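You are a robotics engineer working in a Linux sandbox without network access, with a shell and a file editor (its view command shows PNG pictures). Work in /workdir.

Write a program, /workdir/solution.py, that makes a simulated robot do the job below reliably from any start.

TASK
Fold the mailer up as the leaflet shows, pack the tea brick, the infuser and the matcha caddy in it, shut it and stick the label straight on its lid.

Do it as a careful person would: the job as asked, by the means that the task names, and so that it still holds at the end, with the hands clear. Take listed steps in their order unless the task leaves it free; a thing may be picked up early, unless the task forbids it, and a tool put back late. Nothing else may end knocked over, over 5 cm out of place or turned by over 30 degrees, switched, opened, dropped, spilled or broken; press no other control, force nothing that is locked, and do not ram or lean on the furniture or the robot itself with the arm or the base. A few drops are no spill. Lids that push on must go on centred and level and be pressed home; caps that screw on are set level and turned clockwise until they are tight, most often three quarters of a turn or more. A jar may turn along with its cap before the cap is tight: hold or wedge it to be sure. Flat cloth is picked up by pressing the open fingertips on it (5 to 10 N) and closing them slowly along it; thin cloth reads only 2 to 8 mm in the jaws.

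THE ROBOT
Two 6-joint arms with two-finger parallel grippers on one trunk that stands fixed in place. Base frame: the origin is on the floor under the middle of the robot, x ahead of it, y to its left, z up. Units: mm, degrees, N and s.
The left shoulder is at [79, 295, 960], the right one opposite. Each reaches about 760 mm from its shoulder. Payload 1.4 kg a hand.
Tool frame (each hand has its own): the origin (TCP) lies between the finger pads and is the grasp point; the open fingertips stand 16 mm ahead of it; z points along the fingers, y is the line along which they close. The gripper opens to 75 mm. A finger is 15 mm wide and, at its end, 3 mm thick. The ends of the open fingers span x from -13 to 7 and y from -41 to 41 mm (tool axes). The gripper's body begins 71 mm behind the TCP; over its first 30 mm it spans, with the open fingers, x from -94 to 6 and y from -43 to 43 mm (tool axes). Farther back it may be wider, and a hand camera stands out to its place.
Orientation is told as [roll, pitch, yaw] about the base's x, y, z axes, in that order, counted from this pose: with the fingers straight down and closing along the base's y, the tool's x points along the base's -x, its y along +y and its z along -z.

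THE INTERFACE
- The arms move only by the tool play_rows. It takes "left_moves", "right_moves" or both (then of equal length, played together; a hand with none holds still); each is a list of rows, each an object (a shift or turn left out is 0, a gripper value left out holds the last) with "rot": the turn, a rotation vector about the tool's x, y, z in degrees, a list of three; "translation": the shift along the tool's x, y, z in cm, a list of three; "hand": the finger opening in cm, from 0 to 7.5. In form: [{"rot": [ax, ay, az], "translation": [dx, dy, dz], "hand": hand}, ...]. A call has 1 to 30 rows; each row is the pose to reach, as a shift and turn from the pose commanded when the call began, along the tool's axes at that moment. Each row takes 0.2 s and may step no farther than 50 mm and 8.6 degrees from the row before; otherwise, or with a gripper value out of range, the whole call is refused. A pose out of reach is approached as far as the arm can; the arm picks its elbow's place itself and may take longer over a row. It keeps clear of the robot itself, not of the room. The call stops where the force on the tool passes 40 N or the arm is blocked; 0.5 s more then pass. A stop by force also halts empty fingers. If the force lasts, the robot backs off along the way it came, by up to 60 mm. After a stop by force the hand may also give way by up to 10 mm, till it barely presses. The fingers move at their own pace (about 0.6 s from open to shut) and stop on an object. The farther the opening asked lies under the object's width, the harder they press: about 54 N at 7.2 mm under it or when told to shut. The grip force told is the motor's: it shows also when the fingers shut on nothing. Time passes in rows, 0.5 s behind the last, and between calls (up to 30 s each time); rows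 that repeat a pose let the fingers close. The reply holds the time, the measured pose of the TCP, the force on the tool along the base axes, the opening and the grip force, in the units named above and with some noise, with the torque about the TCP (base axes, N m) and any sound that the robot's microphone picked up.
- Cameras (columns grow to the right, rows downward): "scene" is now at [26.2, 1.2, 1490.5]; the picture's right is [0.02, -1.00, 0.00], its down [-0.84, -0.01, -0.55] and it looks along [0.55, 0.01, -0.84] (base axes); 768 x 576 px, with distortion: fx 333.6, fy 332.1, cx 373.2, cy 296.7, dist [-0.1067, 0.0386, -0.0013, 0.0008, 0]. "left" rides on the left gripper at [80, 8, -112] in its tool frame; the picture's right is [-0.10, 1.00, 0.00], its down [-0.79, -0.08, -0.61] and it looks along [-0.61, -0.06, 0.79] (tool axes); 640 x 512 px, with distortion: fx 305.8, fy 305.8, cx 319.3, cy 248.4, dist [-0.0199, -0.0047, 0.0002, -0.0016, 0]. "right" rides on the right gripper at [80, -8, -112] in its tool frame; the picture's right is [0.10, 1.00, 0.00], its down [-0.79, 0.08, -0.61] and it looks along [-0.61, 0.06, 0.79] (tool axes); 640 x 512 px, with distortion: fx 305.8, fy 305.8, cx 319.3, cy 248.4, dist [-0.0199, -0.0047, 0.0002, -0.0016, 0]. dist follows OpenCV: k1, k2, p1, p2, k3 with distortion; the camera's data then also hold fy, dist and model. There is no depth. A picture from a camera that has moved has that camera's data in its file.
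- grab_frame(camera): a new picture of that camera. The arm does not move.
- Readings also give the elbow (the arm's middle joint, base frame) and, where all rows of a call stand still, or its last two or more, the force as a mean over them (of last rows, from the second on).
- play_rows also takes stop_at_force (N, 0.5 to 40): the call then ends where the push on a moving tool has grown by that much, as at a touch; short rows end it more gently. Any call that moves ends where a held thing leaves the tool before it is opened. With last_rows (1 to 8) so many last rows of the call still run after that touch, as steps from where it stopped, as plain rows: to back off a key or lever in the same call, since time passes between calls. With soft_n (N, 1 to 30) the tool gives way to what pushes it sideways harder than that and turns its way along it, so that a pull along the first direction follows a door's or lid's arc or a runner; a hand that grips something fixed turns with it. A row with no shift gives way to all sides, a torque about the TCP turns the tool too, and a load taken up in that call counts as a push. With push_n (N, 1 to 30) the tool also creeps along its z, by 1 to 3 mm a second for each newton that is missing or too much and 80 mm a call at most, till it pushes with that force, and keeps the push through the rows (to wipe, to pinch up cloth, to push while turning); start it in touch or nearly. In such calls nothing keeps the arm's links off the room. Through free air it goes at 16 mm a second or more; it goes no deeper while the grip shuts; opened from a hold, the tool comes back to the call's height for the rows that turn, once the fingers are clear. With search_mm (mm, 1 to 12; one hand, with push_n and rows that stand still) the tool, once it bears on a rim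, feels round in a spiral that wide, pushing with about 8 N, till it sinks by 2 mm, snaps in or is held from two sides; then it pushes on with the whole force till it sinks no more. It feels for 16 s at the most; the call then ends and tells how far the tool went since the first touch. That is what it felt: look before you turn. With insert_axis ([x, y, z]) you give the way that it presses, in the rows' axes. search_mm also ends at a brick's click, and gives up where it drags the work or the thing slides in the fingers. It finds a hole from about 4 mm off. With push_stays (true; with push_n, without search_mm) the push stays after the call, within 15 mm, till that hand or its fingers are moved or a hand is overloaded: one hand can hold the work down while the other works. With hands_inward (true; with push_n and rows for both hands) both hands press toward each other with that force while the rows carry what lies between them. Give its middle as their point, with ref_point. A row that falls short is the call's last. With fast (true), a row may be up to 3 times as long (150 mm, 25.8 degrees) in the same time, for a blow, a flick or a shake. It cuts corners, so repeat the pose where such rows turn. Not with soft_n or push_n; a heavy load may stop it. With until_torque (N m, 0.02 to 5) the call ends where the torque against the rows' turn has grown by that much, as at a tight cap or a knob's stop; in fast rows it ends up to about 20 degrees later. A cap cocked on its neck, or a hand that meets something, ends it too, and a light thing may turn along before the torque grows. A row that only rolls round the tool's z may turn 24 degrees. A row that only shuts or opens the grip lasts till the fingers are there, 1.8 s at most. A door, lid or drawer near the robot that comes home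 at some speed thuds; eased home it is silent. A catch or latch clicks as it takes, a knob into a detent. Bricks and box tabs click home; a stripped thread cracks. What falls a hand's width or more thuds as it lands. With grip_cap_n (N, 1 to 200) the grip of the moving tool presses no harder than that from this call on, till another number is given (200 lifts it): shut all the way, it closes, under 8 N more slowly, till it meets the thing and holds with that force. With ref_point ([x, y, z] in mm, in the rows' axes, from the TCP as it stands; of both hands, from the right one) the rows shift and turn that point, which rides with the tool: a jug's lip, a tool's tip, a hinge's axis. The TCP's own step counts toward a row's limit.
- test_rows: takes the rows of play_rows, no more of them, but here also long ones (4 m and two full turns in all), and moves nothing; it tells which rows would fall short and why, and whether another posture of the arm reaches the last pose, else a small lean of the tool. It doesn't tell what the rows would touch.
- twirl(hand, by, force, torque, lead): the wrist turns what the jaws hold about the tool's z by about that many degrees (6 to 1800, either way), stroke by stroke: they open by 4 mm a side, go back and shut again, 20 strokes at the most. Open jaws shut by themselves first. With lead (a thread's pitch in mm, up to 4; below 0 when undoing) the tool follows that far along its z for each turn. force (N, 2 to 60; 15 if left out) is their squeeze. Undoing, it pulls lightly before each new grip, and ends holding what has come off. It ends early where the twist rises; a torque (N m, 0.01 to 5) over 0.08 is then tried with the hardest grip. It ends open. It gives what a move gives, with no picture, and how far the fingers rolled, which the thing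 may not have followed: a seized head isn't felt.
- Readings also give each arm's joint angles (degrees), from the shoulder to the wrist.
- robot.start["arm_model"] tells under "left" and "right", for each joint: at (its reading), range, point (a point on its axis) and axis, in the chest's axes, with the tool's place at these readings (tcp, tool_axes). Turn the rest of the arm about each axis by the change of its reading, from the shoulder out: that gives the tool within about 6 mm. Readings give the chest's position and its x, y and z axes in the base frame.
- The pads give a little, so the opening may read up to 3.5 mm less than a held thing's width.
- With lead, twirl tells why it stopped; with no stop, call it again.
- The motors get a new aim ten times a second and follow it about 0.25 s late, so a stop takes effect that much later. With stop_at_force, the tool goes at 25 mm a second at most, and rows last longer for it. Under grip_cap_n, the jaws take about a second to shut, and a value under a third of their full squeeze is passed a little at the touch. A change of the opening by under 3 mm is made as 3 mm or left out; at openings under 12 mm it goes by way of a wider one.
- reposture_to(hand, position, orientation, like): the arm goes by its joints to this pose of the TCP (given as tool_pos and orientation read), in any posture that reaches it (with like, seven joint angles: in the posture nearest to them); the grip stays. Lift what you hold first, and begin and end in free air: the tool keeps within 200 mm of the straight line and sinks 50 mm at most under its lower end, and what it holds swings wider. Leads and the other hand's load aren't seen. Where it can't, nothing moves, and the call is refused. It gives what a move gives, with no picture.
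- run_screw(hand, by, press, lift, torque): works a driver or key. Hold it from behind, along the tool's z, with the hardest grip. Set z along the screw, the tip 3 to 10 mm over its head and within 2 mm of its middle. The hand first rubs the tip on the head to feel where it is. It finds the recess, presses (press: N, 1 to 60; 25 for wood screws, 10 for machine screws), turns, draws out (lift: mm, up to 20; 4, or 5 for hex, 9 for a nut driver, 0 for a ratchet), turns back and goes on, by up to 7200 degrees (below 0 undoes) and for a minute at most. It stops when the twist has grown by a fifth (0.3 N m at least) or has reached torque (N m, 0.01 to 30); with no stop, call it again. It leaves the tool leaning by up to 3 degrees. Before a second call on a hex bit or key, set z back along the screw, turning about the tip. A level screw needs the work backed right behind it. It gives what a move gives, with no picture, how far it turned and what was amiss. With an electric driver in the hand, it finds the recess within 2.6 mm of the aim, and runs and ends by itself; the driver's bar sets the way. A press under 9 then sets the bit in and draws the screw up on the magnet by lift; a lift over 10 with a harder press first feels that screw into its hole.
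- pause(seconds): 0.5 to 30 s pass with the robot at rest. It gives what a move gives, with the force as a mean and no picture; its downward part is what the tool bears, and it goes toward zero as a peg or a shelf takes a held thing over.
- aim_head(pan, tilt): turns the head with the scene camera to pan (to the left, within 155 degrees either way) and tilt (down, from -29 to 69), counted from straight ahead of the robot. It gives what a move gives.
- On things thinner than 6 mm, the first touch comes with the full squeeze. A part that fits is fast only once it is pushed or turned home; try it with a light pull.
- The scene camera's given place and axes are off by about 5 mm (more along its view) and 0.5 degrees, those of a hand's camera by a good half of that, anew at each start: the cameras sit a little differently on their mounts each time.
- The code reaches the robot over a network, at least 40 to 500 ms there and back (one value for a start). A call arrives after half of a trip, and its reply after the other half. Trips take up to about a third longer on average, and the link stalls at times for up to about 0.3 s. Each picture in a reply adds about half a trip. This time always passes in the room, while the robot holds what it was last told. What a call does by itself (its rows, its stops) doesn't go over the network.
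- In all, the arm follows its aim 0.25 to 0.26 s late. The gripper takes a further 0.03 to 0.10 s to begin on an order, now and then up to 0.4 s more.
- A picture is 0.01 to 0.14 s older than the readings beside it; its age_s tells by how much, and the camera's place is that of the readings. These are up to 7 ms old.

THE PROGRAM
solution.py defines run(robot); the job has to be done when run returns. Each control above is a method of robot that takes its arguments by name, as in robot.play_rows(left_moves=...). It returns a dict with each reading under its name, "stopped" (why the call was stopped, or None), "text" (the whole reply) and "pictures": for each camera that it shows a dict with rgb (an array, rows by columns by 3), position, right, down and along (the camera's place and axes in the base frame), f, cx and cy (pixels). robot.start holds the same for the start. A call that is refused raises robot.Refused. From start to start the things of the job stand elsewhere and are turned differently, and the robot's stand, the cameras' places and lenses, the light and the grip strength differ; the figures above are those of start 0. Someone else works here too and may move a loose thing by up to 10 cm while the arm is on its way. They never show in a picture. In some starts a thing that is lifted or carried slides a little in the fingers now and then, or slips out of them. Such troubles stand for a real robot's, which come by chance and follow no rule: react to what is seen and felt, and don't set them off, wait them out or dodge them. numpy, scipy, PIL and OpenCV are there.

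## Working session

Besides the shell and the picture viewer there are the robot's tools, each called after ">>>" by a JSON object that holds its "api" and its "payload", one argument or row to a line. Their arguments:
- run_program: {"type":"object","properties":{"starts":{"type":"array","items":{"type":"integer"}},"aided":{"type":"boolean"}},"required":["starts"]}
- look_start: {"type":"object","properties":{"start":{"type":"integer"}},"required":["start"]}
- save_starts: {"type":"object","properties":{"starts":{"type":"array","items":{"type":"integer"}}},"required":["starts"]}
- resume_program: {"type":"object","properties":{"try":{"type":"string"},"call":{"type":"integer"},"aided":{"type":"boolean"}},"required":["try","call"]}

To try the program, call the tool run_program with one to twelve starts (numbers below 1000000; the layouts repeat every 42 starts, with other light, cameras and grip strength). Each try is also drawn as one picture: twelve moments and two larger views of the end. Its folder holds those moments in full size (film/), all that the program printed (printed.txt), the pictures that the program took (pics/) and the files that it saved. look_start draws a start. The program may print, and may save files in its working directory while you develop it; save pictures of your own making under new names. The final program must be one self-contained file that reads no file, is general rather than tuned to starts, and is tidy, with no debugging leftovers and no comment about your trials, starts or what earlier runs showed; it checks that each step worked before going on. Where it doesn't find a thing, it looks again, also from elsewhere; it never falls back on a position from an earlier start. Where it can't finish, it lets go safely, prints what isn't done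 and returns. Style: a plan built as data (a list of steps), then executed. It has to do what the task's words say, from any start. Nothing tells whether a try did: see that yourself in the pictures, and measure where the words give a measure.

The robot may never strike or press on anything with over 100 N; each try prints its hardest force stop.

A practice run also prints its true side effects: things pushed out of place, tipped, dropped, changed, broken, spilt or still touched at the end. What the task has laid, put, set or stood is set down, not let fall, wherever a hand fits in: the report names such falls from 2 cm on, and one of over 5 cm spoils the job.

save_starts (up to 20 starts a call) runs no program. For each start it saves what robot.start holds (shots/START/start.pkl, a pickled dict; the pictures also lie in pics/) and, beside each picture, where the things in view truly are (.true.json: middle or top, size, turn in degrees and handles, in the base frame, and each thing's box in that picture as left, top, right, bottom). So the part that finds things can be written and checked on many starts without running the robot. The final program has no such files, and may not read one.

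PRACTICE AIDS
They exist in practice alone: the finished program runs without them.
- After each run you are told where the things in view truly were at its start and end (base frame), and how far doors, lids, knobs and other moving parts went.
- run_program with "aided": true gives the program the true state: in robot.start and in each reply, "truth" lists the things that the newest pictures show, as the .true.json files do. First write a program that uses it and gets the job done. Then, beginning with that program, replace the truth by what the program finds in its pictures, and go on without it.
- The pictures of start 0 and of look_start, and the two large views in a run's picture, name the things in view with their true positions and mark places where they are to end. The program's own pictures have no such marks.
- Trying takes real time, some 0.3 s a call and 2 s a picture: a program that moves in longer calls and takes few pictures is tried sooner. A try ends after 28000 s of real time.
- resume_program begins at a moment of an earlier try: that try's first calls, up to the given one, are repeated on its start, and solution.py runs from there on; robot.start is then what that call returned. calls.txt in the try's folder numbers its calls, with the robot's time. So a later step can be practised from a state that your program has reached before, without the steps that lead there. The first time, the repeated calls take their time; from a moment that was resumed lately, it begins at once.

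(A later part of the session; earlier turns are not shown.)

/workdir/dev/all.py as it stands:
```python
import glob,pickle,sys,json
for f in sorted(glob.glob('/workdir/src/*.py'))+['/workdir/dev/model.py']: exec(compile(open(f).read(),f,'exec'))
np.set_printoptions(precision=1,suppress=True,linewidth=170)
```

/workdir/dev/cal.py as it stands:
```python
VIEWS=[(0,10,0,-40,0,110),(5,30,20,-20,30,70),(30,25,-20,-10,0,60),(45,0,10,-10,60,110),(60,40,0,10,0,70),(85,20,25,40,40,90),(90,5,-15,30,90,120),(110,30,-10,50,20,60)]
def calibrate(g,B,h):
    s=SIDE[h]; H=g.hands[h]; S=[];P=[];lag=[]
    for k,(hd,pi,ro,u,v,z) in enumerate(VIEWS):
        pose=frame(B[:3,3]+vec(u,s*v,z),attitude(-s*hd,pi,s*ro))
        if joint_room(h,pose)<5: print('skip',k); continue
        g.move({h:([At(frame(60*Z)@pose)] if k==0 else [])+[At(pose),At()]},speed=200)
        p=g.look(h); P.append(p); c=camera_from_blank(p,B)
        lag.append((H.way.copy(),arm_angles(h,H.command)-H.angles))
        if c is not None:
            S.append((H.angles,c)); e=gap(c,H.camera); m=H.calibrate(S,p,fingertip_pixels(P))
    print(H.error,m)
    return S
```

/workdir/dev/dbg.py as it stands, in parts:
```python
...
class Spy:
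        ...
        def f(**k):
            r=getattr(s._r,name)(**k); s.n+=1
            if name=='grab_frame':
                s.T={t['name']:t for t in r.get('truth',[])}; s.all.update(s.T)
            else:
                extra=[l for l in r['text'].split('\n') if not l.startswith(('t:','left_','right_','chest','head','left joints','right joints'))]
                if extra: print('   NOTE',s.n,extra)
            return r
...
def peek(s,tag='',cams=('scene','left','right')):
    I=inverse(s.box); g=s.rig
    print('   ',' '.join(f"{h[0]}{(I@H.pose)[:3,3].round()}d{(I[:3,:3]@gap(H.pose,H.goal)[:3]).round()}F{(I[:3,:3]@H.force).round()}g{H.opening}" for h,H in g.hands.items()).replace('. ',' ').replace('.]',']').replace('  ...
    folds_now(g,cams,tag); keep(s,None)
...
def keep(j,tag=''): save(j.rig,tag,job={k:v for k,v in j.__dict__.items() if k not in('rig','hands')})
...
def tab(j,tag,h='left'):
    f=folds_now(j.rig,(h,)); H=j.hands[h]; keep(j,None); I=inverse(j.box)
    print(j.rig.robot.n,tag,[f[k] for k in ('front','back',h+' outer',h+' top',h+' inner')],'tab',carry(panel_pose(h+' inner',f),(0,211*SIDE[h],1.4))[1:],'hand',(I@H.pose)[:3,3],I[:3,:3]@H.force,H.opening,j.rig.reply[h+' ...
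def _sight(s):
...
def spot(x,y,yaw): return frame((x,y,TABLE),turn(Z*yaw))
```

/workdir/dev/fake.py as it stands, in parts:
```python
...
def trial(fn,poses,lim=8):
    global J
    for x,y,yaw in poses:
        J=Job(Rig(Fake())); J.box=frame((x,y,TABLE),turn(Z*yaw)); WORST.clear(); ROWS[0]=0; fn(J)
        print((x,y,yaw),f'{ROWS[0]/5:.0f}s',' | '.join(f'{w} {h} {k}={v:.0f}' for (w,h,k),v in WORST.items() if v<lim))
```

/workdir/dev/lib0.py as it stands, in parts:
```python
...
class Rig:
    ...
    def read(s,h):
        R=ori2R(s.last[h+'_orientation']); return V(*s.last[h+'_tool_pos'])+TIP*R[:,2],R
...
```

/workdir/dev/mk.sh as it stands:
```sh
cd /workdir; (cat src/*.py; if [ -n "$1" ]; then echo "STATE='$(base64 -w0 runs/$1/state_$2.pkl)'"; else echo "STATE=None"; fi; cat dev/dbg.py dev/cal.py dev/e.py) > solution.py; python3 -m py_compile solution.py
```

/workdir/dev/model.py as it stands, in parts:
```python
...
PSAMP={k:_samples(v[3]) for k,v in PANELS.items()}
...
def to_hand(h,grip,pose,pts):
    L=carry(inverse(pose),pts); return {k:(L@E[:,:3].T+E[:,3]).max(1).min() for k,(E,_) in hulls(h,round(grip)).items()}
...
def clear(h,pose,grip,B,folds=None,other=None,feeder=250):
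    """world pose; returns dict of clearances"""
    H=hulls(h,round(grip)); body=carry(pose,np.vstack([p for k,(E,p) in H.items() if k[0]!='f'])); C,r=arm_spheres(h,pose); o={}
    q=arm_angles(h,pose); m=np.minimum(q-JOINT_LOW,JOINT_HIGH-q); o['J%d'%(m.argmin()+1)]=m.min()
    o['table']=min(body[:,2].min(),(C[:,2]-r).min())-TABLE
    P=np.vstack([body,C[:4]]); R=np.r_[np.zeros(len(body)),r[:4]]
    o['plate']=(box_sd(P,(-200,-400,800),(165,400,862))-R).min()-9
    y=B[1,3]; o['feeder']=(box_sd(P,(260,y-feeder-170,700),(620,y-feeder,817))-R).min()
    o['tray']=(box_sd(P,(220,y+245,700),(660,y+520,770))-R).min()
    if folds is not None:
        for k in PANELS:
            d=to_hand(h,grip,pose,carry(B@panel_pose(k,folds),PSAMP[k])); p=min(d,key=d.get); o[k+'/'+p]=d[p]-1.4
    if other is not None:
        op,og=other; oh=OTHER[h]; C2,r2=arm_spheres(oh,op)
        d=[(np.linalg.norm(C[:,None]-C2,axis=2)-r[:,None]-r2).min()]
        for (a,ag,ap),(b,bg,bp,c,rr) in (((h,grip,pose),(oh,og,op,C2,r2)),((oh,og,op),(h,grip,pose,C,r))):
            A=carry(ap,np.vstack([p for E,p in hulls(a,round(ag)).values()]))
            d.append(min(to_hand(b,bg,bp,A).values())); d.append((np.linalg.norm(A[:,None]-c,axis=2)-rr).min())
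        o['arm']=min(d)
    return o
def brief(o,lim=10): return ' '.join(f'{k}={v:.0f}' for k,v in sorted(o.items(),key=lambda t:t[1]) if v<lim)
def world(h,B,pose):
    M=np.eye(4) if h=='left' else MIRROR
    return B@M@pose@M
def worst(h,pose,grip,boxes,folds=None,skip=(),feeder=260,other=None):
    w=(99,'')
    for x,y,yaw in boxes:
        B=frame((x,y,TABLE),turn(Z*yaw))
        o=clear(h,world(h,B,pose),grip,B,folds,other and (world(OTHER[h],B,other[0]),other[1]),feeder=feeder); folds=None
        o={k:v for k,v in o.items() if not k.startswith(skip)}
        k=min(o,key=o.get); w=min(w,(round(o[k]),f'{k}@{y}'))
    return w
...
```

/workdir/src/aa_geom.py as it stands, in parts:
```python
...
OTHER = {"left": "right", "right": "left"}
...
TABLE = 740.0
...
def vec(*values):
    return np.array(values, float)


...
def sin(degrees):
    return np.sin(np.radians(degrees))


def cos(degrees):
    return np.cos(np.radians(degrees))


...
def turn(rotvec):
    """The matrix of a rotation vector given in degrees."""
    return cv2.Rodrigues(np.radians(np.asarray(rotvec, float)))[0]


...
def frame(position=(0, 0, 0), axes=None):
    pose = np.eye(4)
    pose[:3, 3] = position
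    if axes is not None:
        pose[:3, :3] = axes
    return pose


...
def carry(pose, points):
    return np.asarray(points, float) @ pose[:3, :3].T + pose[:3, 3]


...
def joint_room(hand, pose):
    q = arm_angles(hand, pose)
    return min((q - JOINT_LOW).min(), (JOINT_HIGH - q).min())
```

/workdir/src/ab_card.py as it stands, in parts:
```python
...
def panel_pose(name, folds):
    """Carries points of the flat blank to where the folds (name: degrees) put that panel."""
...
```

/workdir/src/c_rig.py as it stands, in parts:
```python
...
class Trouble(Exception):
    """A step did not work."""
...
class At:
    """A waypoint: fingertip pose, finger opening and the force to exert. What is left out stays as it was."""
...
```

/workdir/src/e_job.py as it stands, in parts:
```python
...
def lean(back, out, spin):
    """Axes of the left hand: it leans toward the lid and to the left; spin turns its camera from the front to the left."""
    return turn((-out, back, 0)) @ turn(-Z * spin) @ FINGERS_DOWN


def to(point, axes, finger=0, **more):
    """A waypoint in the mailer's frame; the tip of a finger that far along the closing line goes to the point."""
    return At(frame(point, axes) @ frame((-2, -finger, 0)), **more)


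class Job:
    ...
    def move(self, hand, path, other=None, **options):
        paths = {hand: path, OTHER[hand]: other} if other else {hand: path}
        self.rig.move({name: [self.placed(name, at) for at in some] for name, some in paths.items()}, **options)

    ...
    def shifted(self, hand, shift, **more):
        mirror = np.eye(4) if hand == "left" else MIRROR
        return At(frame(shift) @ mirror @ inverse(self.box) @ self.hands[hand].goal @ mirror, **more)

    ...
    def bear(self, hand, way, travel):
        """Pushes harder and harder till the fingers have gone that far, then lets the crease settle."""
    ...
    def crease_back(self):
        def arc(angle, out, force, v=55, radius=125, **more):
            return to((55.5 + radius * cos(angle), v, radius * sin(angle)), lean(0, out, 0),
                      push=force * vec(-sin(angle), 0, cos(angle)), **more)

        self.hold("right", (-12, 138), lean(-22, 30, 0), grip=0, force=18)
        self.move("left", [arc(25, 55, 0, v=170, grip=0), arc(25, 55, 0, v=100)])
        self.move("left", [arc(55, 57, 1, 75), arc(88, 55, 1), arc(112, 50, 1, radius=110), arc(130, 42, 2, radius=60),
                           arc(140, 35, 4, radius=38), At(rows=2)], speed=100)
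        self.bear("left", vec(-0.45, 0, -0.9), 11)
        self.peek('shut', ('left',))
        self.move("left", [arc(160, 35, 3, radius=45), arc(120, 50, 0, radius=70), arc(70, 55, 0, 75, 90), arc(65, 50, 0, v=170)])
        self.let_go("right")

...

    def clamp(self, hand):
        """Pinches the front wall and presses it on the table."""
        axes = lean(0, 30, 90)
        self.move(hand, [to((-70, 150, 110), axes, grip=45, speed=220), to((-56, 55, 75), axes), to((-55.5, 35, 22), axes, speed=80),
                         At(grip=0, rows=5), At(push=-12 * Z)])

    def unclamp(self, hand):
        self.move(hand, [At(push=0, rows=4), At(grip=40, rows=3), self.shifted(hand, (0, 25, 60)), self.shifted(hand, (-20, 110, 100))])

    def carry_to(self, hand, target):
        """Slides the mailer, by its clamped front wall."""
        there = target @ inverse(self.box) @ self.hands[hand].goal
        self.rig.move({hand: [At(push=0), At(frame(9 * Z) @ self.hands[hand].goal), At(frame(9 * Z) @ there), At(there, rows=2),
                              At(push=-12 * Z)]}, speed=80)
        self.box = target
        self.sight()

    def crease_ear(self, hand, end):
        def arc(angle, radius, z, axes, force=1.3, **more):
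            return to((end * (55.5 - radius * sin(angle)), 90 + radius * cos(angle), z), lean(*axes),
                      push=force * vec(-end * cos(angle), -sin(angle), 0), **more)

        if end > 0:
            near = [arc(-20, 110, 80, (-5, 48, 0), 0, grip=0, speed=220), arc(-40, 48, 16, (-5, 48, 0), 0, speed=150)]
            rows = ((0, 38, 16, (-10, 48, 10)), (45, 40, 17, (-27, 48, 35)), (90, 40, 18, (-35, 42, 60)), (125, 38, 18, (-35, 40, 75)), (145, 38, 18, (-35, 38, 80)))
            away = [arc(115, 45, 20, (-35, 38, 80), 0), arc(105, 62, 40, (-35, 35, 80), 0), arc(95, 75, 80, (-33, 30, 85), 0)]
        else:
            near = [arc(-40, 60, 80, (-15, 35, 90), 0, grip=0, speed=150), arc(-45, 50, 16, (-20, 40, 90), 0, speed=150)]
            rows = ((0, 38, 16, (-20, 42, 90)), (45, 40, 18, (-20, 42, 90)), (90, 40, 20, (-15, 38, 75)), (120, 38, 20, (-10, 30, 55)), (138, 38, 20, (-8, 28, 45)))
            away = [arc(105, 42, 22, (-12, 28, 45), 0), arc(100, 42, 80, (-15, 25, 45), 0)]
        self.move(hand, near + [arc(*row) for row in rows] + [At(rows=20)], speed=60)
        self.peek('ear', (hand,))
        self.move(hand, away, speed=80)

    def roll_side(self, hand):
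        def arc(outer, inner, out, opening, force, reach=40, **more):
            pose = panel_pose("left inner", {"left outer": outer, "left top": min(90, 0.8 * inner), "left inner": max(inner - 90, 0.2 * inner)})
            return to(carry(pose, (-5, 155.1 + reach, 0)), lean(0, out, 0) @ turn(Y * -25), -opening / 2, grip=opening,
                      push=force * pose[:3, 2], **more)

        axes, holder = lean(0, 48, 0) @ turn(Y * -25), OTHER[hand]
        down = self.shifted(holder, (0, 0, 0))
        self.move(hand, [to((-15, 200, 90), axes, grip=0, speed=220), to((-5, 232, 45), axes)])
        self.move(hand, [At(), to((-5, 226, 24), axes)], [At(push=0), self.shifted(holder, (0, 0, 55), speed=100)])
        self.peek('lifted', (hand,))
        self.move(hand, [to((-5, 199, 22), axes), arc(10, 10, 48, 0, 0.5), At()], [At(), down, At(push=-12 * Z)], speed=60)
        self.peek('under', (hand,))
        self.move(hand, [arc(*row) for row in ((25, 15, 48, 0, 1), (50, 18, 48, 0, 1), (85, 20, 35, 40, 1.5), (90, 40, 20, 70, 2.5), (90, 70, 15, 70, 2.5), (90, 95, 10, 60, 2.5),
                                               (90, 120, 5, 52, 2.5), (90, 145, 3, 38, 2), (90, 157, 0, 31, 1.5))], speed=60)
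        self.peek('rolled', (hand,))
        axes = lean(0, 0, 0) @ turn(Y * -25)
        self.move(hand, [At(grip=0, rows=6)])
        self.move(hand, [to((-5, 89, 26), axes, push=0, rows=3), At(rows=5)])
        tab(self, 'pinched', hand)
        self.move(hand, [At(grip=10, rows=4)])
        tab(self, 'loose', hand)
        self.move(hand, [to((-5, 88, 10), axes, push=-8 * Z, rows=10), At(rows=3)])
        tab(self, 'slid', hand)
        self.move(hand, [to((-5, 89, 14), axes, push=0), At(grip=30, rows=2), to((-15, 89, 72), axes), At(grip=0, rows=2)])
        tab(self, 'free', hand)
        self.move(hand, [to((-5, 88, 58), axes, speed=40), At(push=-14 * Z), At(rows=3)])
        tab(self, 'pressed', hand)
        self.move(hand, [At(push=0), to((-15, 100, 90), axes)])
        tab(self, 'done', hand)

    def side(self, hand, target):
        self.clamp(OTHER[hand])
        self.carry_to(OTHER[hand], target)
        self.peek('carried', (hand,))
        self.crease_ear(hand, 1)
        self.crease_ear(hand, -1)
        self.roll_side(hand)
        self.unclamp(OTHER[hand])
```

```bash
cd /workdir && python3 - <<'E'
s=open('src/e_job.py').read()
s=s.replace('self.bear("left", vec(-0.45, 0, -0.9), 11)','self.bear("left", vec(-0.45, 0, -0.9), 17)')
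s=s[:s.index("    def roll_side(")]
s+='''    def roll_side(self, hand):
        def arc(outer, inner, out, opening, force, u=-10):
            pose = panel_pose("left inner", {"left outer": outer, "left top": min(90, 0.8 * inner), "left inner": max(inner - 90, 0.2 * inner)})
            return to(carry(pose, (u, 195, 0)), lean(0, out, 0) @ turn(Y * -28), -opening / 2, grip=opening, push=force * pose[:3, 2])

        axes, holder = lean(0, 48, 0) @ turn(Y * -28), OTHER[hand]
        down = self.shifted(holder, (0, 0, 0))
        self.move(hand, [to((-20, 200, 90), axes, grip=0, speed=220), to((-20, 232, 45), axes)])
        self.move(hand, [At(), to((-20, 226, 20), axes)], [At(push=0), self.shifted(holder, (0, 0, 42), speed=100)])
        self.peek('lifted', (hand,))
        self.move(hand, [to((-20, 199, 16), axes), arc(8, 8, 48, 0, 0.5, -20), At()], [At(), down, At(push=-12 * Z)], speed=60)
        self.peek('under', (hand,))
        self.move(hand, [arc(*row) for row in ((25, 15, 48, 0, 1, -17), (50, 18, 48, 0, 1, -13), (85, 20, 35, 40, 1.5), (90, 40, 20, 70, 2.5), (90, 70, 15, 70, 2.5), (90, 95, 10, 60, 2.5),
                                               (90, 120, 5, 52, 2.5), (90, 145, 3, 38, 2), (90, 157, 0, 31, 1.5))], speed=60)
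        self.peek('rolled', (hand,))
        self.move(hand, [At(grip=0, rows=6)])

    def seat_tabs(self, hand):
        axes = lean(0, 0, 0) @ turn(Y * -28)
        self.move(hand, [At(grip=10, rows=4)])
        self.move(hand, [to((-10, 89, 34), axes, push=0, rows=3)])
        tab(self, 'loose', hand)
        self.move(hand, [to((-8, 88, 12), axes, push=-7 * Z, rows=8), At(rows=2)])
        tab(self, 'slid', hand)
        return "click" in self.rig.heard

    def side(self, hand, target):
        holder = OTHER[hand]
        self.clamp(holder)
        self.carry_to(holder, target)
        self.crease_ear(hand, 1)
        self.crease_ear(hand, -1)
        self.rig.heard = ""
        self.roll_side(hand)
        if not self.seat_tabs(hand):
            self.unclamp(holder)
            axes = lean(0, 50, 0)
            self.move(holder, [to((90, 165, 90), axes, grip=0, speed=220), to((80, 72, 55), axes), to((57, 72, 55), axes, push=-3 * X, speed=50), At(rows=2)])
            self.seat_tabs(hand)
            self.move(holder, [to((80, 72, 55), axes, push=0, speed=60), to((80, 165, 90), axes)])
        else:
            self.unclamp(holder)
        axes = lean(0, 0, 0) @ turn(Y * -28)
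        self.move(hand, [to((-8, 89, 14), axes, push=0), At(grip=30, rows=2), to((-15, 89, 72), axes), At(grip=0, rows=2)])
        tab(self, 'free', hand)
        self.move(hand, [to((-5, 88, 58), axes, speed=40), At(push=-14 * Z), At(rows=3)])
        tab(self, 'pressed', hand)
        self.move(hand, [At(push=0), to((-15, 100, 90), axes)])
        tab(self, 'done', hand)
'''
open('src/e_job.py','w').write(s)
s=open('dev/dbg.py').read()
s=s.replace("[f[k] for k in ('front'","[round(float(f[k]),1) for k in ('front'")
open('dev/dbg.py','w').write(s)
E
cat > dev/e.py <<'E'
def go(j):
    j.crease_back(); j.locate(); keep(j,'back')
    j.side('left',spot(420,-28,10)); j.locate(); keep(j,'left')
    if 'click' not in j.rig.heard: return
    j.side('right',spot(420,50,-10)); j.locate(); keep(j,'right'); j.peek()
E
sh dev/mk.sh 038_start1 97
```

```text
(no output)
```

>>> {"api": "resume_program", "payload": {
  "try": "038_start1",
  "call": 97,
  "aided": true
}}

```text
start 1: the program ran to its end; ended at 250 s after 44 calls; force stops 0; side effects: to box left side is still touched; to box left inner is still touched; picture: runs/050_start1/film.png
truly, at the start (base frame, mm): mailer middle [392.0, -33.0, 741.0], turned -89.0 degrees; tea brick middle [466.0, 345.0, 755.0], turned -75.0 degrees; mailer inside top [396.0, -33.0, 743.0], turned -89.0 degrees; infuser middle [546.0, 365.0, 757.0], turned -79.0 degrees; matcha caddy middle [386.0, 338.0, 757.0], turned -79.0 degrees; label middle [458.0, -340.0, 815.0], turned -92.0 degrees; label feeder middle [498.0, -341.0, 777.0], turned -92.0 degrees; mailer right inner wall middle [396.0, -215.0, 741.0], turned to 0.0 degrees (shut 90.0, open 0.0); mailer right wall top middle [395.0, -185.0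, 741.0], turned to 0.0 degrees (shut 90.0, open 0.0); order tray middle [470.0, 349.0, 744.0], turned -79.0 degrees; mailer right front ear middle [313.0, -149.0, 741.0], turned to -0.0 degrees (shut 90.0, open 0.0); mailer right outer wall middle [395.0, -154.0, 741.0], turned to -0.0 degrees (shut 90.0, open 0.0); mailer right back ear middle [476.0, -146.0, 741.0], turned to 0.0 degrees (shut 90.0, open 0.0); mailer front wall middle [309.0, -35.0, 741.0], turned to 0.0 degrees (shut 90.0, open 0.0)
truly, at the end (base frame, mm): mailer middle [418.0, -21.0, 742.0], turned -80.0 degrees; tea brick middle [466.0, 345.0, 755.0], turned -75.0 degrees; mailer inside top [422.0, -20.0, 744.0], turned -80.0 degrees; infuser middle [546.0, 365.0, 757.0], turned -79.0 degrees; matcha caddy middle [386.0, 338.0, 757.0], turned -79.0 degrees; label middle [458.0, -340.0, 815.0], turned -92.0 degrees; mailer left inner wall middle [402.0, 65.0, 771.0], turned to 100.2 degrees (shut 90.0, open 0.0); mailer left outer wall middle [401.0, 71.0, 770.0], turned to 89.6 degrees (shut 90.0, open 0.0); mailer left front ear middle [371.0, 62.0, 767.0], turned to 89.5 degrees (shut 90.0, open 0.0); mailer left wall top middle [401.0, 68.0, 798.0], turned to 80.2 degrees (shut 90.0, open 0.0); mailer left back ear middle [475.0, 99.0, 765.0], turned to -44.3 degrees (shut 90.0, open 0.0); mailer front wall middle [363.0, -31.0, 769.0], turned to 91.3 degrees (shut 90.0, open 0.0); mailer left lid wing middle [472.0, 92.0, 852.0], turned to 11.2 degrees (shut 90.0, open 0.0); mailer back wall middle [478.0, -10.0, 770.0], turned to 77.7 degrees (shut 90.0, open 0.0); mailer right front ear middle [379.0, -144.0, 768.0], turned to -13.3 degrees (shut 90.0, open 0.0); mailer lid middle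 [493.0, -7.0, 850.0], turned to 0.2 degrees (shut 90.0, open 0.0)
truly, parts that move: mailer right inner wall turns from 90 (shut) to 0 (open) degrees: 0 at the start, 0 to 0 on the way, -0 at the end; mailer right wall top turns from 90 (shut) to 0 (open) degrees: 0 at the start, 0 to 2.2 on the way, 1.2 at the end; mailer right front ear turns from 90 (shut) to 0 (open) degrees: -0 at the start, -27.9 to 0.7 on the way, -13.3 at the end; mailer right outer wall turns from 90 (shut) to 0 (open) degrees: -0 at the start, -0.2 to 1 on the way, 0.4 at the end; mailer right back ear turns from 90 (shut) to 0 (open) degrees: 0 at the start, -69.5 to 0.1 on the way, -35.5 at the end; mailer front wall turns from 90 (shut) to 0 (open) degrees: 0 at the start, 0 to 146.8 on the way, 91.3 at the end; mailer left inner wall turns from 90 (shut) to 0 (open) degrees: -0 at the start, -0.1 to 112.4 on the way, 100.2 at the end; mailer left wall top turns from 90 (shut) to 0 (open) degrees: 0.2 at the start, 0.1 to 80.2 on the way, 80.2 at the end
```

```bash
cd /workdir && sh dev/l | grep -v "^    l"
```

```text
== runs/050_start1
      bear [-10.3  -2.8 -19.3] [ 4.7  2.  14.1] 18.523222446231518
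111 shut f=74 b=160 l=-6 lbe=-70 lw=9 rfe=-13 rbe=-70 (414, -28, 741, 16, 0)
115 locate f=72 b=95 lw=9 rfe=-13 (414, -28, 742, 16, 0)
SAVED 115 back t=190 real=75
   NOTE 116 ['the right forearm leant on something, up to 7 N']
119 sight f=89 b=93 lfe=-13 rfe=-13 rbe=-36 (423, -16, 742, 10, 0)
122 ear f=89 b=89 lfe=-13 lbe=-36 lw=10 rfe=-13 (424, -17, 742, 9, 0)
126 ear f=89 b=89 lfe=144 lbe=-36 lw=10 rfe=-13 (424, -16, 742, 10, 0)
130 lifted f=76 b=89 lfe=83 rfe=-13 (416, -22, 760, 10, 15)
132 under f=90 b=88 lfe=83 lo=7 lt=4 li=3 rfe=-13 rbe=-36 (419, -22, 742, 10, 0)
134 rolled f=90 b=81 lfe=89 lbe=-47 lo=88 lt=78 li=77 lw=11 rfe=-13 (420, -22, 742, 9, 0)
   NOTE 136 ["left hand out of reach, approached as far as the arm can: row 1 (row 1: the arm can't take that pose from this posture; short by 0.0 mm and 4.0 degrees)"]
138 loose [91.4, 76.4, 90.0, 69.0, 110.6] tab [86.6  2.9] hand [-6.9 85.3 28.7] [ 5.3 -7.4 -7.8] 9.9 8.9
140 slid [91.3, 77.7, 89.7, 78.9, 101.5] tab [87.   1.8] hand [-7.3 85.6 17.9] [-3.2  1.3 14. ] 10.0 9.5
   NOTE 141 ['heard: click, click']
Traceback (most recent call last):
  File "solution.py", line 550, in move
    self.rig.move({name: [self.placed(name, at) for at in some] for name, some in paths.items()}, **options)
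    ~~~~~~~~~~~~~^^^^^^^^^^^^^^^^^^^^^^^^^^^^^^^^^^^^^^^^^^^^^^^^^^^^^^^^^^^^^^^^^^^^^^^^^^^^^^^^^^^^^^^^^^^
  File "solution.py", line 470, in move
    self.play({name: some[first:first + 30] for name, some in rows.items()}, options)
    ~~~~~~~~~^^^^^^^^^^^^^^^^^^^^^^^^^^^^^^^^^^^^^^^^^^^^^^^^^^^^^^^^^^^^^^^^^^^^^^^^
  File "solution.py", line 486, in play
    raise Trouble(f"the {name} hand cannot reach {at.pose[:3, 3].round()}")
<run_path>.Trouble: the right hand cannot reach [ 505. -167.  837.]
```

```bash
cd /workdir && python3 - <<'E'
s=open('dev/model.py').read()
s=s.replace("""            d=to_hand(h,grip,pose,carry(B@panel_pose(k,folds),PSAMP[k])); p=min""","""            W=carry(B@panel_pose(k,folds),PSAMP[k]); d=to_hand(h,grip,pose,W); d['wrist']=(np.linalg.norm(W[:,None]-C,axis=2)-r).min(); p=min""")
open('dev/model.py','w').write(s)
E
cat > /tmp/t.py <<'E'
exec(open('/workdir/dev/all.py').read())
F=dict(front=90,back=88,**{'left back ear':150,'left front ear':-13,'left wing':12})
for b in (88,95):
  for a in ((0,30,90),(-10,30,90)):
    print(b,a,brief(clear('right',world('right',frame((414,-28,TABLE),turn(Z*16)),to((-55.5,35,22),lean(*a)).pose),2,frame((414,-28,TABLE),turn(Z*16)),dict(F,back=b)),40))
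holder=to((-55.5,35,22),lean(0,30,90)).pose
R=[]
P=carry(panel_pose('left back ear',F),PSAMP['left back ear'])
for back in range(-55,-20,5):
  for out in range(-10,45,10):
    for spin in range(0,121,20):
        p=to((55.5-40*sin(144),90+40*cos(144),14),lean(back,out,spin)).pose
        flank=min(to_hand('left',0,p,P[P[:,2]>35]).values())-1.4
        if flank<1: continue
        w=worst('left',p,0,[(410,-40,5),(410,90,5)],F,skip=('left back ear','base'),other=(holder,2))
        w2=worst('right',p,0,[(410,20,-5),(410,130,-5)],None,other=(holder,2),feeder=330)
        R.append((min(w,w2),round(flank),back,out,spin))
for r in sorted(R,reverse=True)[:14]: print(r)
for x in (380,400,420):
  for yaw in (-10,0,10):
    B=lambda y:frame((x,y,TABLE),turn(Z*yaw))
    print(x,yaw,[[round(joint_room('left',B(y)@to(p,lean(0,50,0)).pose)) for p in ((80,72,55),(85,165,80))] for y in (-120,0,120)])
E
python3 /tmp/t.py
```

```text
88 (0, 30, 90) front/fa=-0 base/fa=13 right front ear/fa=28 tuck/wrist=32
88 (-10, 30, 90) front/fb=-7 base/fa=13 right front ear/fa=28
95 (0, 30, 90) front/fa=-0 tuck/wrist=8 base/fa=13 right front ear/fa=28 lid/wrist=28 right wing/wrist=35
95 (-10, 30, 90) front/fb=-7 base/fa=13 right front ear/fa=28
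((11, 'arm@-40'), 4, -25, 30, 100)
((10, 'left wing/slide@-40'), 2, -50, 10, 0)
((8, 'left wing/slide@-40'), 5, -25, 40, 100)
((8, 'left wing/slide@-40'), 2, -25, 40, 80)
((8, 'left front ear/body@-40'), 3, -30, 40, 80)
((8, 'front/body@-40'), 3, -50, 20, 20)
((7, 'left wing/slide@-40'), 4, -50, 20, 0)
((6, 'front/body@-40'), 5, -30, 30, 100)
((4, 'front/body@-40'), 6, -30, 40, 100)
((3, 'table@-40'), 3, -55, 10, 0)
((3, 'front/body@-40'), 2, -35, 40, 60)
((2, 'left wing/slide@-40'), 2, -40, 30, 40)
((2, 'left wing/slide@-40'), 1, -45, 20, 20)
((2, 'front/body@-40'), 3, -45, 30, 40)
380 -10 [[27, 24], [38, 14], [19, -21]]
380 0 [[44, 40], [39, 38], [37, 13]]
380 10 [[49, 43], [42, 38], [38, 30]]
400 -10 [[8, -2], [28, -8], [12, -48]]
400 0 [[44, 40], [39, 34], [33, 8]]
400 10 [[49, 43], [42, 38], [38, 28]]
420 -10 [[-31, -39], [9, -40], [-10, -80]]
420 0 [[36, 40], [39, 29], [28, -1]]
420 10 [[48, 43], [42, 39], [38, 25]]
```

```bash
cd /workdir && python3 - <<'E'
s=open('src/e_job.py').read()
s=s.replace('self.bear("left", vec(-0.45, 0, -0.9), 17)','self.bear("left", vec(-0.45, 0, -0.9), 11)')
s=s.replace("""arc(-20, 110, 80, (-5, 48, 0), 0, grip=0, speed=220), arc(-40, 48, 16, (-5, 48, 0), 0, speed=150)]""","""arc(-20, 110, 80, (-3, 48, 0), 0, grip=0, speed=220), arc(-35, 75, 30, (-3, 48, 0), 0, speed=150), arc(-58, 44, 16, (-3, 48, 0), 0)]""")
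s=s.replace("((0, 38, 16, (-10, 48, 10)), (45, 40, 17, (-27, 48, 35)), (90, 40, 18, (-35, 42, 60)), (125, 38, 18, (-35, 40, 75)), (145, 38, 18, (-35, 38, 80)))",
 "((-30, 38, 16, (-5, 48, 0)), (0, 38, 16, (-10, 48, 10)), (45, 40, 15, (-27, 48, 35)), (90, 40, 13, (-32, 42, 65)), (125, 38, 11, (-29, 38, 85)), (145, 38, 9, (-27, 36, 95)))")
s=s.replace("arc(115, 45, 20, (-35, 38, 80), 0), arc(105, 62, 40, (-35, 35, 80), 0), arc(95, 75, 80, (-33, 30, 85), 0)","arc(115, 42, 13, (-28, 36, 90), 0), arc(100, 62, 25, (-30, 33, 85), 0), arc(95, 75, 80, (-33, 30, 85), 0)")
open('src/e_job.py','w').write(s)
E
cat > /tmp/t.py <<'E'
exec(open('/workdir/dev/fake.py').read())
Job.bear=Job.note=Job.sight=lambda*a:None; tab=lambda*a:None
def f(h):
    def g(j):
        j.folds.update(back=88,front=90); j.folds['left wing']=12; j.side(h,j.box)
    return g
trial(f('left'),[(400,-60,0),(400,100,0),(385,0,0)],8)
FEEDER[0]=330
trial(f('right'),[(400,20,0),(400,160,0)],8)
E
python3 /tmp/t.py
```

```text
(400, -60, 0) 76s side:242>crease_ear:208 l table=8 | side:242>crease_ear:208 l tray=-4 | side:242>crease_ear:208 l left wing/slide=3 | side:242>crease_ear:208 l left front ear/slide=-1 | side:242>crease_ear:210 l left front ear/slide=0 | side:243>crease_ear:208 l tray=7 | side:243>crease_ear:208 l left wing/body=6 | side:243>crease_ear:208 l lid/body=4 | side:243>crease_ear:210 l lid/body=1 | side:243>crease_ear:210 l left wing/body=-0 | side:243>crease_ear:210 l lid/slide=3 | side:243>crease_ear:210 l left wing/slide=8 | side:245>roll_side:220 l tray=2 | side:245>roll_side:222 l tray=-2 | side:249 r right wing/body=-7 | side:249 r lid/fa=-4 | side:251 r lid/fa=5 | side:251 r right wing/body=5
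(400, 100, 0) 76s side:242>crease_ear:208 l table=8 | side:242>crease_ear:208 l tray=-4 | side:242>crease_ear:208 l left front ear/slide=-1 | side:242>crease_ear:208 l left wing/slide=3 | side:242>crease_ear:210 l left front ear/slide=0 | side:243>crease_ear:208 l tray=7 | side:243>crease_ear:208 l left wing/body=6 | side:243>crease_ear:208 l lid/body=4 | side:243>crease_ear:210 l lid/body=1 | side:243>crease_ear:210 l left wing/body=-0 | side:243>crease_ear:210 l lid/slide=3 | side:243>crease_ear:210 l left wing/slide=8 | side:245>roll_side:220 l tray=2 | side:245>roll_side:222 l tray=-2 | side:249 r right wing/body=-7 | side:249 r lid/fa=-4 | side:251 r lid/fa=5 | side:251 r right wing/body=5
(385, 0, 0) 76s side:242>crease_ear:208 l table=8 | side:242>crease_ear:208 l tray=-4 | side:242>crease_ear:208 l left wing/slide=3 | side:242>crease_ear:208 l left front ear/slide=-1 | side:242>crease_ear:210 l left front ear/slide=0 | side:243>crease_ear:208 l tray=7 | side:243>crease_ear:208 l left wing/body=6 | side:243>crease_ear:208 l lid/body=4 | side:243>crease_ear:210 l lid/body=1 | side:243>crease_ear:210 l left wing/body=-0 | side:243>crease_ear:210 l lid/slide=3 | side:243>crease_ear:210 l left wing/slide=8 | side:245>roll_side:220 l tray=2 | side:245>roll_side:222 l tray=-2 | side:249 r right wing/body=-7 | side:249 r lid/fa=-4 | side:251 r lid/fa=5 | side:251 r right wing/body=5
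(400, 20, 0) 76s side:242>crease_ear:208 r table=8 | side:242>crease_ear:208 r right wing/slide=1 | side:242>crease_ear:208 r right front ear/slide=-1 | side:242>crease_ear:210 r right front ear/slide=0 | side:243>crease_ear:208 r lid/body=3 | side:243>crease_ear:208 r right wing/body=6 | side:243>crease_ear:210 r lid/body=1 | side:243>crease_ear:210 r right wing/body=1 | side:243>crease_ear:210 r lid/slide=3 | side:245>roll_side:219 r feeder=0 | side:245>roll_side:220 r feeder=-10 | side:245>roll_side:222 r feeder=-6 | side:249 l left wing/fa=-5 | side:249 l lid/fb=-4 | side:251 l lid/fa=5 | side:251 l left wing/fa=5
(400, 160, 0) 76s side:242>crease_ear:208 r table=8 | side:242>crease_ear:208 r right wing/slide=1 | side:242>crease_ear:208 r right front ear/slide=-1 | side:242>crease_ear:210 r right front ear/slide=0 | side:243>crease_ear:208 r lid/body=3 | side:243>crease_ear:208 r right wing/body=6 | side:243>crease_ear:210 r lid/body=1 | side:243>crease_ear:210 r right wing/body=1 | side:243>crease_ear:210 r lid/slide=3 | side:245>roll_side:219 r feeder=0 | side:245>roll_side:220 r feeder=-10 | side:245>roll_side:222 r feeder=-6 | side:249 l J4=-4 | side:249 l left wing/fa=-5 | side:249 l lid/fb=-4 | side:251 l J4=-4 | side:251 l lid/fa=5 | side:251 l left wing/fa=5
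```

```bash
cd /workdir && python3 - <<'E'
s=open('src/e_job.py').read()
a=s.index("    def crease_ear("); b=s.index("    def roll_side(")
s=s[:a]+'''    def crease_back_ear(self, hand):
        def arc(angle, radius, z, axes, force=1.3, **more):
            return to((55.5 - radius * sin(angle), 90 + radius * cos(angle), z), lean(*axes),
                      push=force * vec(-cos(angle), -sin(angle), 0), **more)

        self.move(hand, [arc(-20, 110, 80, (-3, 46, 0), 0, grip=0, speed=220), arc(-35, 75, 30, (-3, 46, 0), 0, speed=150),
                         arc(-58, 44, 17, (-3, 46, 0), 0), arc(-30, 38, 17, (-5, 46, 0)), arc(0, 38, 17, (-10, 46, 10)),
                         arc(45, 40, 16, (-27, 46, 40)), arc(90, 40, 14, (-28, 40, 70)), arc(125, 38, 12, (-28, 37, 88)),
                         arc(145, 38, 10, (-27, 36, 95)), At(rows=20)], speed=60)
        self.peek('ear', (hand,))
        self.move(hand, [arc(115, 42, 14, (-27, 36, 90), 0), arc(100, 62, 28, (-27, 33, 85), 0), arc(95, 75, 80, (-25, 30, 85), 0)], speed=80)

    def crease_front_ear(self, hand):
        def arc(angle, radius, z, back, opening, force=1.3, **more):
            return to((radius * sin(angle) - 55.5, 90 + radius * cos(angle), z), lean(back, 40, 90), opening / 2, grip=opening,
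                      push=force * vec(cos(angle), -sin(angle), 0), **more)

        self.move(hand, [arc(-45, 55, 80, -12, 20, 0, speed=150), arc(-55, 46, 20, -12, 20, 0, speed=150), arc(0, 38, 20, -12, 30), arc(45, 38, 20, -10, 55),
                         arc(85, 38, 20, -6, 55), arc(120, 38, 22, -3, 48), arc(135, 38, 22, 0, 36)], speed=60)
        self.move(hand, [to((-46.5, 57, 22), lean(0, 40, 90), grip=21, push=0, rows=3), At(rows=20)])
        self.peek('ear', (hand,))
        self.move(hand, [to((-40, 57, 24), lean(0, 40, 90), grip=45), to((-45, 70, 80), lean(-10, 35, 90))], speed=80)

'''+s[b:]
s=s.replace("self.crease_ear(hand, 1)","self.crease_back_ear(hand)").replace("self.crease_ear(hand, -1)","self.crease_front_ear(hand)")
s=s.replace("""        self.move(hand, [to((-8, 88, 12), axes, push=-7 * Z, rows=8), At(rows=2)])""","""        self.move(hand, [to((-8, 88, 14), axes, push=-10 * Z, rows=8), At(rows=4)])""")
s=s.replace("[to((90, 165, 90), axes, grip=0, speed=220), to((80, 72, 55), axes),","[to((0, 175, 100), axes, grip=0, speed=220), to((75, 160, 75), axes), to((75, 72, 60), axes),").replace("to((80, 72, 55), axes, push=0, speed=60), to((80, 165, 90), axes)","to((75, 72, 60), axes, push=0, speed=60), to((75, 160, 75), axes)")
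open('src/e_job.py','w').write(s)
E
cat > dev/e.py <<'E'
def go(j):
    j.side('left',spot(400,-45,0)); j.locate(); keep(j,'left')
    if 'click' not in j.rig.heard: return
    j.side('right',spot(400,60,0)); j.locate(); keep(j,'right'); j.peek()
E
sh dev/mk.sh 038_start1 111
```

```text
(no output)
```

>>> {"api": "resume_program", "payload": {
  "try": "038_start1",
  "call": 111,
  "aided": true
}}

```text
start 1: the program ran to its end; ended at 274 s after 41 calls; force stops 0; side effects: to box left side is still touched; to box left inner is still touched; picture: runs/051_start1/film.png
truly, at the start (base frame, mm): mailer middle [392.0, -33.0, 741.0], turned -89.0 degrees; tea brick middle [466.0, 345.0, 755.0], turned -75.0 degrees; mailer inside top [396.0, -33.0, 743.0], turned -89.0 degrees; infuser middle [546.0, 365.0, 757.0], turned -79.0 degrees; matcha caddy middle [386.0, 338.0, 757.0], turned -79.0 degrees; label middle [458.0, -340.0, 815.0], turned -92.0 degrees; label feeder middle [498.0, -341.0, 777.0], turned -92.0 degrees; mailer right inner wall middle [396.0, -215.0, 741.0], turned to 0.0 degrees (shut 90.0, open 0.0); mailer right wall top middle [395.0, -185.0, 741.0], turned to 0.0 degrees (shut 90.0, open 0.0); order tray middle [470.0, 349.0, 744.0], turned -79.0 degrees; mailer right front ear middle [313.0, -149.0, 741.0], turned to -0.0 degrees (shut 90.0, open 0.0); mailer right outer wall middle [395.0, -154.0, 741.0], turned to -0.0 degrees (shut 90.0, open 0.0); mailer right back ear middle [476.0, -146.0, 741.0], turned to 0.0 degrees (shut 90.0, open 0.0); mailer front wall middle [309.0, -35.0, 741.0], turned to 0.0 degrees (shut 90.0, open 0.0)
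truly, at the end (base frame, mm): mailer middle [352.0, 223.0, 871.0], turned -109.0 degrees; tea brick middle [466.0, 345.0, 755.0], turned -75.0 degrees; mailer inside top [356.0, 222.0, 872.0], turned -109.0 degrees; infuser middle [546.0, 365.0, 757.0], turned -79.0 degrees; matcha caddy middle [386.0, 338.0, 757.0], turned -79.0 degrees; label middle [458.0, -340.0, 815.0], turned -92.0 degrees; mailer left front ear middle [355.0, 319.0, 901.0], turned to 89.8 degrees (shut 90.0, open 0.0); mailer left outer wall middle [387.0, 311.0, 894.0], turned to 90.4 degrees (shut 90.0, open 0.0); mailer left inner wall middle [386.0, 305.0, 898.0], turned to 118.3 degrees (shut 90.0, open 0.0); mailer left wall top middle [391.0, 307.0, 923.0], turned to 61.4 degrees (shut 90.0, open 0.0); mailer front wall middle [303.0, 241.0, 908.0], turned to 85.0 degrees (shut 90.0, open 0.0); mailer left lid wing middle [454.0, 300.0, 965.0], turned to 11.3 degrees (shut 90.0, open 0.0); mailer back wall middle [408.0, 205.0, 888.0], turned to 90.2 degrees (shut 90.0, open 0.0); mailer lid middle [425.0, 203.0, 968.0], turned to -1.4 degrees (shut 90.0, open 0.0); label feeder middle [498.0, -341.0, 777.0], turned -92.0 degrees; order tray middle [470.0, 349.0, 744.0], turned -79.0 degrees
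truly, parts that move: mailer right inner wall turns from 90 (shut) to 0 (open) degrees: 0 at the start, 0 to 0.7 on the way, 0.7 at the end; mailer right wall top turns from 90 (shut) to 0 (open) degrees: 0 at the start, -0.8 to 0.1 on the way, 0.1 at the end; mailer right front ear turns from 90 (shut) to 0 (open) degrees: -0 at the start, -13.3 to -0 on the way, -13.3 at the end; mailer right outer wall turns from 90 (shut) to 0 (open) degrees: -0 at the start, -0.1 to 1 on the way, 1 at the end; mailer right back ear turns from 90 (shut) to 0 (open) degrees: 0 at the start, -15.3 to 0 on the way, -11.2 at the end; mailer front wall turns from 90 (shut) to 0 (open) degrees: 0 at the start, 0 to 91.6 on the way, 85 at the end; mailer left inner wall turns from 90 (shut) to 0 (open) degrees: 0 at the start, 0 to 118.3 on the way, 118.3 at the end; mailer left lid wing turns from 90 (shut) to 0 (open) degrees: 11.6 at the start, 11.3 to 11.7 on the way, 11.3 at the end
```

```bash
cd /workdir && sh dev/l | grep -v "^    l"
```

```text
== runs/051_start1
115 sight f=90 b=86 lfe=-13 rfe=-13 rbe=-15 (400, -45, 742, 0, 0)
118 ear f=90 b=84 lfe=-13 lbe=154 lw=12 rfe=-13 (400, -45, 741, 0, 0)
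122 ear f=90 b=84 lfe=152 lbe=88 rfe=-13 (400, -45, 742, 0, 0)
126 lifted f=68 b=83 lfe=88 rfe=-13 rbe=-15 (394, -46, 764, 0, 22)
128 under f=90 b=82 lfe=88 lo=9 lt=5 li=5 rfe=-13 rbe=-11 (400, -47, 742, -1, 0)
130 rolled f=90 b=82 lfe=90 lbe=90 lo=90 lt=70 li=87 lw=12 rfe=-13 (400, -47, 741, -1, 0)
   NOTE 132 ["left hand out of reach, approached as far as the arm can: row 1 (row 1: the arm can't take that pose from this posture; short by 0.0 mm and 3.0 degrees)"]
134 loose [91.6, 82.7, 90.2, 64.5, 114.8] tab [86.5  3.4] hand [-8.9 89.5 26.3] [ 0.6 -2.6 -4.9] 9.7 2.9
136 slid [90.4, 82.7, 90.1, 67.3, 112.6] tab [86.9  3.1] hand [-13.7  89.6   3.7] [ 0.4 -2.1  7.6] 9.7 3.4
141 loose [89.4, 90.9, 90.1, 66.5, 113.4] tab [87.   3.2] hand [-13.1  91.9  32.6] [ 0.6 -1.7 -3.7] 9.9 4.1
143 slid [89.2, 90.6, 90.2, 66.0, 113.8] tab [86.9  3.2] hand [-27.4 103.5   2.9] [-6.   3.  14.6] 9.4 1.9
146 free [85.1, 79.0, 90.4, 61.6, 118.1] tab [87.   3.7] hand [-18.3  91.3  71.1] [ 1.8 -1.1 -1.4] 8.3 53.4
148 pressed [85.1, 73.2, 90.4, 62.5, 117.2] tab [87.   3.6] hand [-28.7 105.8  29.7] [-1.3  0.7  6.4] 8.3 54.0
150 done [85.0, 78.5, 90.4, 61.4, 118.2] tab [86.9  3.7] hand [-17.6 102.4  88. ] [ 2.8 -3.2 -1.9] 8.3 53.7
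152 locate f=85 b=90 lfe=90 lbe=90 lo=90 lt=61 li=118 lw=11 (352, 223, 871, -19, 11)
SAVED 152 left t=273 real=229
```

```bash
cd /workdir && python3 - <<'E'
s=open('src/e_job.py').read()
s=s.replace('self.bear("left", vec(-0.45, 0, -0.9), 11)','self.bear("left", vec(-0.45, 0, -0.9), 17)')
s=s.replace("arc(-35, 75, 30, (-3, 46, 0), 0, speed=150)","arc(-37, 75, 30, (-3, 46, 0), 0, speed=150)").replace("arc(-58, 44, 17, (-3, 46, 0), 0)","arc(-58, 51, 17, (-3, 46, 0), 0)")
a=s.index("    def clamp("); b=s.index("    def unclamp(")
s=s[:a]+'''    def clamp(self, hand):
        """Pinches the front wall, sets it upright and presses it on the table."""
        def wall(angle, v, z, **more):
            at = to((-55.5, v, z), lean(0, 30, 90), **more)
            at.pose = panel_pose("front", {"front": angle - 90}) @ at.pose
            return at

        angle = min(self.folds["front"], 86)
        self.move(hand, [wall(angle - 8, 150, 110, grip=45, speed=220), wall(angle, 55, 75), wall(angle, 35, 22, speed=80),
                         At(grip=0, rows=5), wall(89, 35, 22, push=-12 * Z, rows=5)])

'''+s[b:]
a=s.index("    def seat_tabs(")
s=s[:a]+'''    def seat_tabs(self, hand):
        axes = lean(0, 0, 0) @ turn(Y * -28)
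        self.move(hand, [At(grip=13)])
        self.move(hand, [to((-10, 89, 30), axes, push=0, rows=3)])
        self.move(hand, [At(grip=0, rows=6)], grip_cap_n=8)
        tab(self, 'loose', hand)
        self.move(hand, [to((-6, 88, 18), axes, push=-15 * Z, rows=8), At(rows=4)])
        tab(self, 'slid', hand)
        self.move(hand, [to((-8, 89, 16), axes, push=0)], grip_cap_n=200)
        return "click" in self.rig.heard

    def side(self, hand, target):
        holder = OTHER[hand]
        self.clamp(holder)
        self.carry_to(holder, target)
        self.crease_back_ear(hand)
        self.crease_front_ear(hand)
        self.rig.heard = ""
        self.roll_side(hand)
        if not self.seat_tabs(hand):
            raise Trouble("no click")
        axes = lean(0, 0, 0) @ turn(Y * -28)
        self.move(hand, [At(grip=30)])
        self.move(hand, [to((-15, 89, 72), axes), At(grip=0, rows=2)])
        tab(self, 'free', hand)
        self.move(hand, [to((-5, 88, 58), axes, speed=40), At(push=-14 * Z), At(rows=3)])
        tab(self, 'pressed', hand)
        self.move(hand, [At(push=0), to((-15, 100, 90), axes)])
        tab(self, 'done', hand)
        self.unclamp(holder)
'''
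open('src/e_job.py','w').write(s)
E
cat > dev/e.py <<'E'
def go(j):
    j.side('left',spot(400,-35,2)); j.locate(); keep(j,'left')
    j.side('right',spot(400,60,-2)); j.locate(); keep(j,'right'); j.peek()
E
sh dev/mk.sh 050_start1 115
```

```text
(no output)
```

>>> {"api": "resume_program", "payload": {
  "try": "050_start1",
  "call": 115,
  "aided": true
}}

```text
start 1: the program ran to its end; ended at 253 s after 28 calls; force stops 0; side effects: to box front is still touched; to box left side is still touched; to box left inner is still touched; to box left dust is still touched; picture: runs/052_start1/film.png
truly, at the start (base frame, mm): mailer middle [392.0, -33.0, 741.0], turned -89.0 degrees; tea brick middle [466.0, 345.0, 755.0], turned -75.0 degrees; mailer inside top [396.0, -33.0, 743.0], turned -89.0 degrees; infuser middle [546.0, 365.0, 757.0], turned -79.0 degrees; matcha caddy middle [386.0, 338.0, 757.0], turned -79.0 degrees; label middle [458.0, -340.0, 815.0], turned -92.0 degrees; label feeder middle [498.0, -341.0, 777.0], turned -92.0 degrees; mailer right inner wall middle [396.0, -215.0, 741.0], turned to 0.0 degrees (shut 90.0, open 0.0); mailer right wall top middle [395.0, -185.0, 741.0], turned to 0.0 degrees (shut 90.0, open 0.0); order tray middle [470.0, 349.0, 744.0], turned -79.0 degrees; mailer right front ear middle [313.0, -149.0, 741.0], turned to -0.0 degrees (shut 90.0, open 0.0); mailer right outer wall middle [395.0, -154.0, 741.0], turned to -0.0 degrees (shut 90.0, open 0.0); mailer right back ear middle [476.0, -146.0, 741.0], turned to 0.0 degrees (shut 90.0, open 0.0); mailer front wall middle [309.0, -35.0, 741.0], turned to 0.0 degrees (shut 90.0, open 0.0)
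truly, at the end (base frame, mm): mailer middle [399.0, -36.0, 741.0], turned -88.0 degrees; tea brick middle [466.0, 345.0, 755.0], turned -75.0 degrees; mailer inside top [403.0, -36.0, 743.0], turned -88.0 degrees; infuser middle [546.0, 365.0, 757.0], turned -79.0 degrees; label middle [458.0, -340.0, 815.0], turned -92.0 degrees; mailer left inner wall middle [396.0, 51.0, 773.0], turned to 119.8 degrees (shut 90.0, open 0.0); mailer left front ear middle [365.0, 53.0, 768.0], turned to 89.9 degrees (shut 90.0, open 0.0); mailer left outer wall middle [396.0, 57.0, 769.0], turned to 90.5 degrees (shut 90.0, open 0.0); mailer left wall top middle [396.0, 54.0, 798.0], turned to 59.7 degrees (shut 90.0, open 0.0); mailer front wall middle [343.0, -37.0, 769.0], turned to 89.8 degrees (shut 90.0, open 0.0); mailer left back ear middle [432.0, 55.0, 771.0], turned to 90.0 degrees (shut 90.0, open 0.0); mailer right front ear middle [341.0, -151.0, 768.0], turned to -13.3 degrees (shut 90.0, open 0.0); mailer right outer wall middle [403.0, -157.0, 742.0], turned to 0.2 degrees (shut 90.0, open 0.0); mailer left lid wing middle [452.0, 54.0, 853.0], turned to 71.3 degrees (shut 90.0, open 0.0); mailer back wall middle [459.0, -34.0, 769.0], turned to 81.3 degrees (shut 90.0, open 0.0); mailer right wall top middle [404.0, -188.0, 742.0], turned to 1.2 degrees (shut 90.0, open 0.0)
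truly, parts that move: mailer right inner wall turns from 90 (shut) to 0 (open) degrees: 0 at the start, 0 to 0 on the way, -0 at the end; mailer right wall top turns from 90 (shut) to 0 (open) degrees: 0 at the start, 0 to 2.2 on the way, 1.2 at the end; mailer right front ear turns from 90 (shut) to 0 (open) degrees: -0 at the start, -13.4 to -0 on the way, -13.3 at the end; mailer right outer wall turns from 90 (shut) to 0 (open) degrees: -0 at the start, -0.2 to 0.3 on the way, 0.2 at the end; mailer right back ear turns from 90 (shut) to 0 (open) degrees: 0 at the start, -69.5 to 0.1 on the way, -34.9 at the end; mailer front wall turns from 90 (shut) to 0 (open) degrees: 0 at the start, 0 to 90 on the way, 89.8 at the end; mailer left inner wall turns from 90 (shut) to 0 (open) degrees: -0 at the start, -0.1 to 121.1 on the way, 119.8 at the end; mailer left wall top turns from 90 (shut) to 0 (open) degrees: 0.2 at the start, 0.1 to 64.1 on the way, 59.7 at the end
```

```bash
cd /workdir && sh dev/l | grep -v "^    l"
```

```text
== runs/052_start1
120 sight f=89 b=93 lfe=-13 rfe=-13 rbe=-36 (397, -35, 742, 2, 0)
123 ear f=89 b=84 lfe=-13 lbe=151 lw=60 rfe=-13 (398, -36, 741, 1, 0)
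127 ear f=89 b=84 lfe=153 lbe=87 rfe=-13 (398, -36, 742, 1, 0)
131 lifted f=71 b=84 lfe=88 rfe=-13 rbe=-35 (395, -36, 766, 2, 19)
133 under f=90 b=84 lfe=88 lbe=87 lo=9 lt=5 li=5 rfe=-13 (399, -36, 742, 2, 0)
135 rolled f=89 b=79 lfe=89 lbe=89 lo=88 lt=64 li=86 lw=68 rfe=-13 (399, -36, 741, 2, 0)
140 loose [90.0, 81.3, 90.5, 58.3, 121.1] tab [86.9  4. ] hand [-6.  89.2 29.7] [ 2.8 -4.2  0.3] 8.3 27.1
142 slid [89.9, 81.3, 90.5, 59.6, 119.9] tab [86.9  3.9] hand [-9.6 89.3 23.3] [-5.6  2.2 21.8] 8.3 26.5
Traceback (most recent call last):
  File "solution.py", line 860, in run
    try: go(j)
         ~~^^^
  File "solution.py", line 884, in go
    j.side('left',spot(400,-35,2)); j.locate(); keep(j,'left')
    ~~~~~~^^^^^^^^^^^^^^^^^^^^^^^^
  File "solution.py", line 773, in side
    raise Trouble("no click")
<run_path>.Trouble: no click
```

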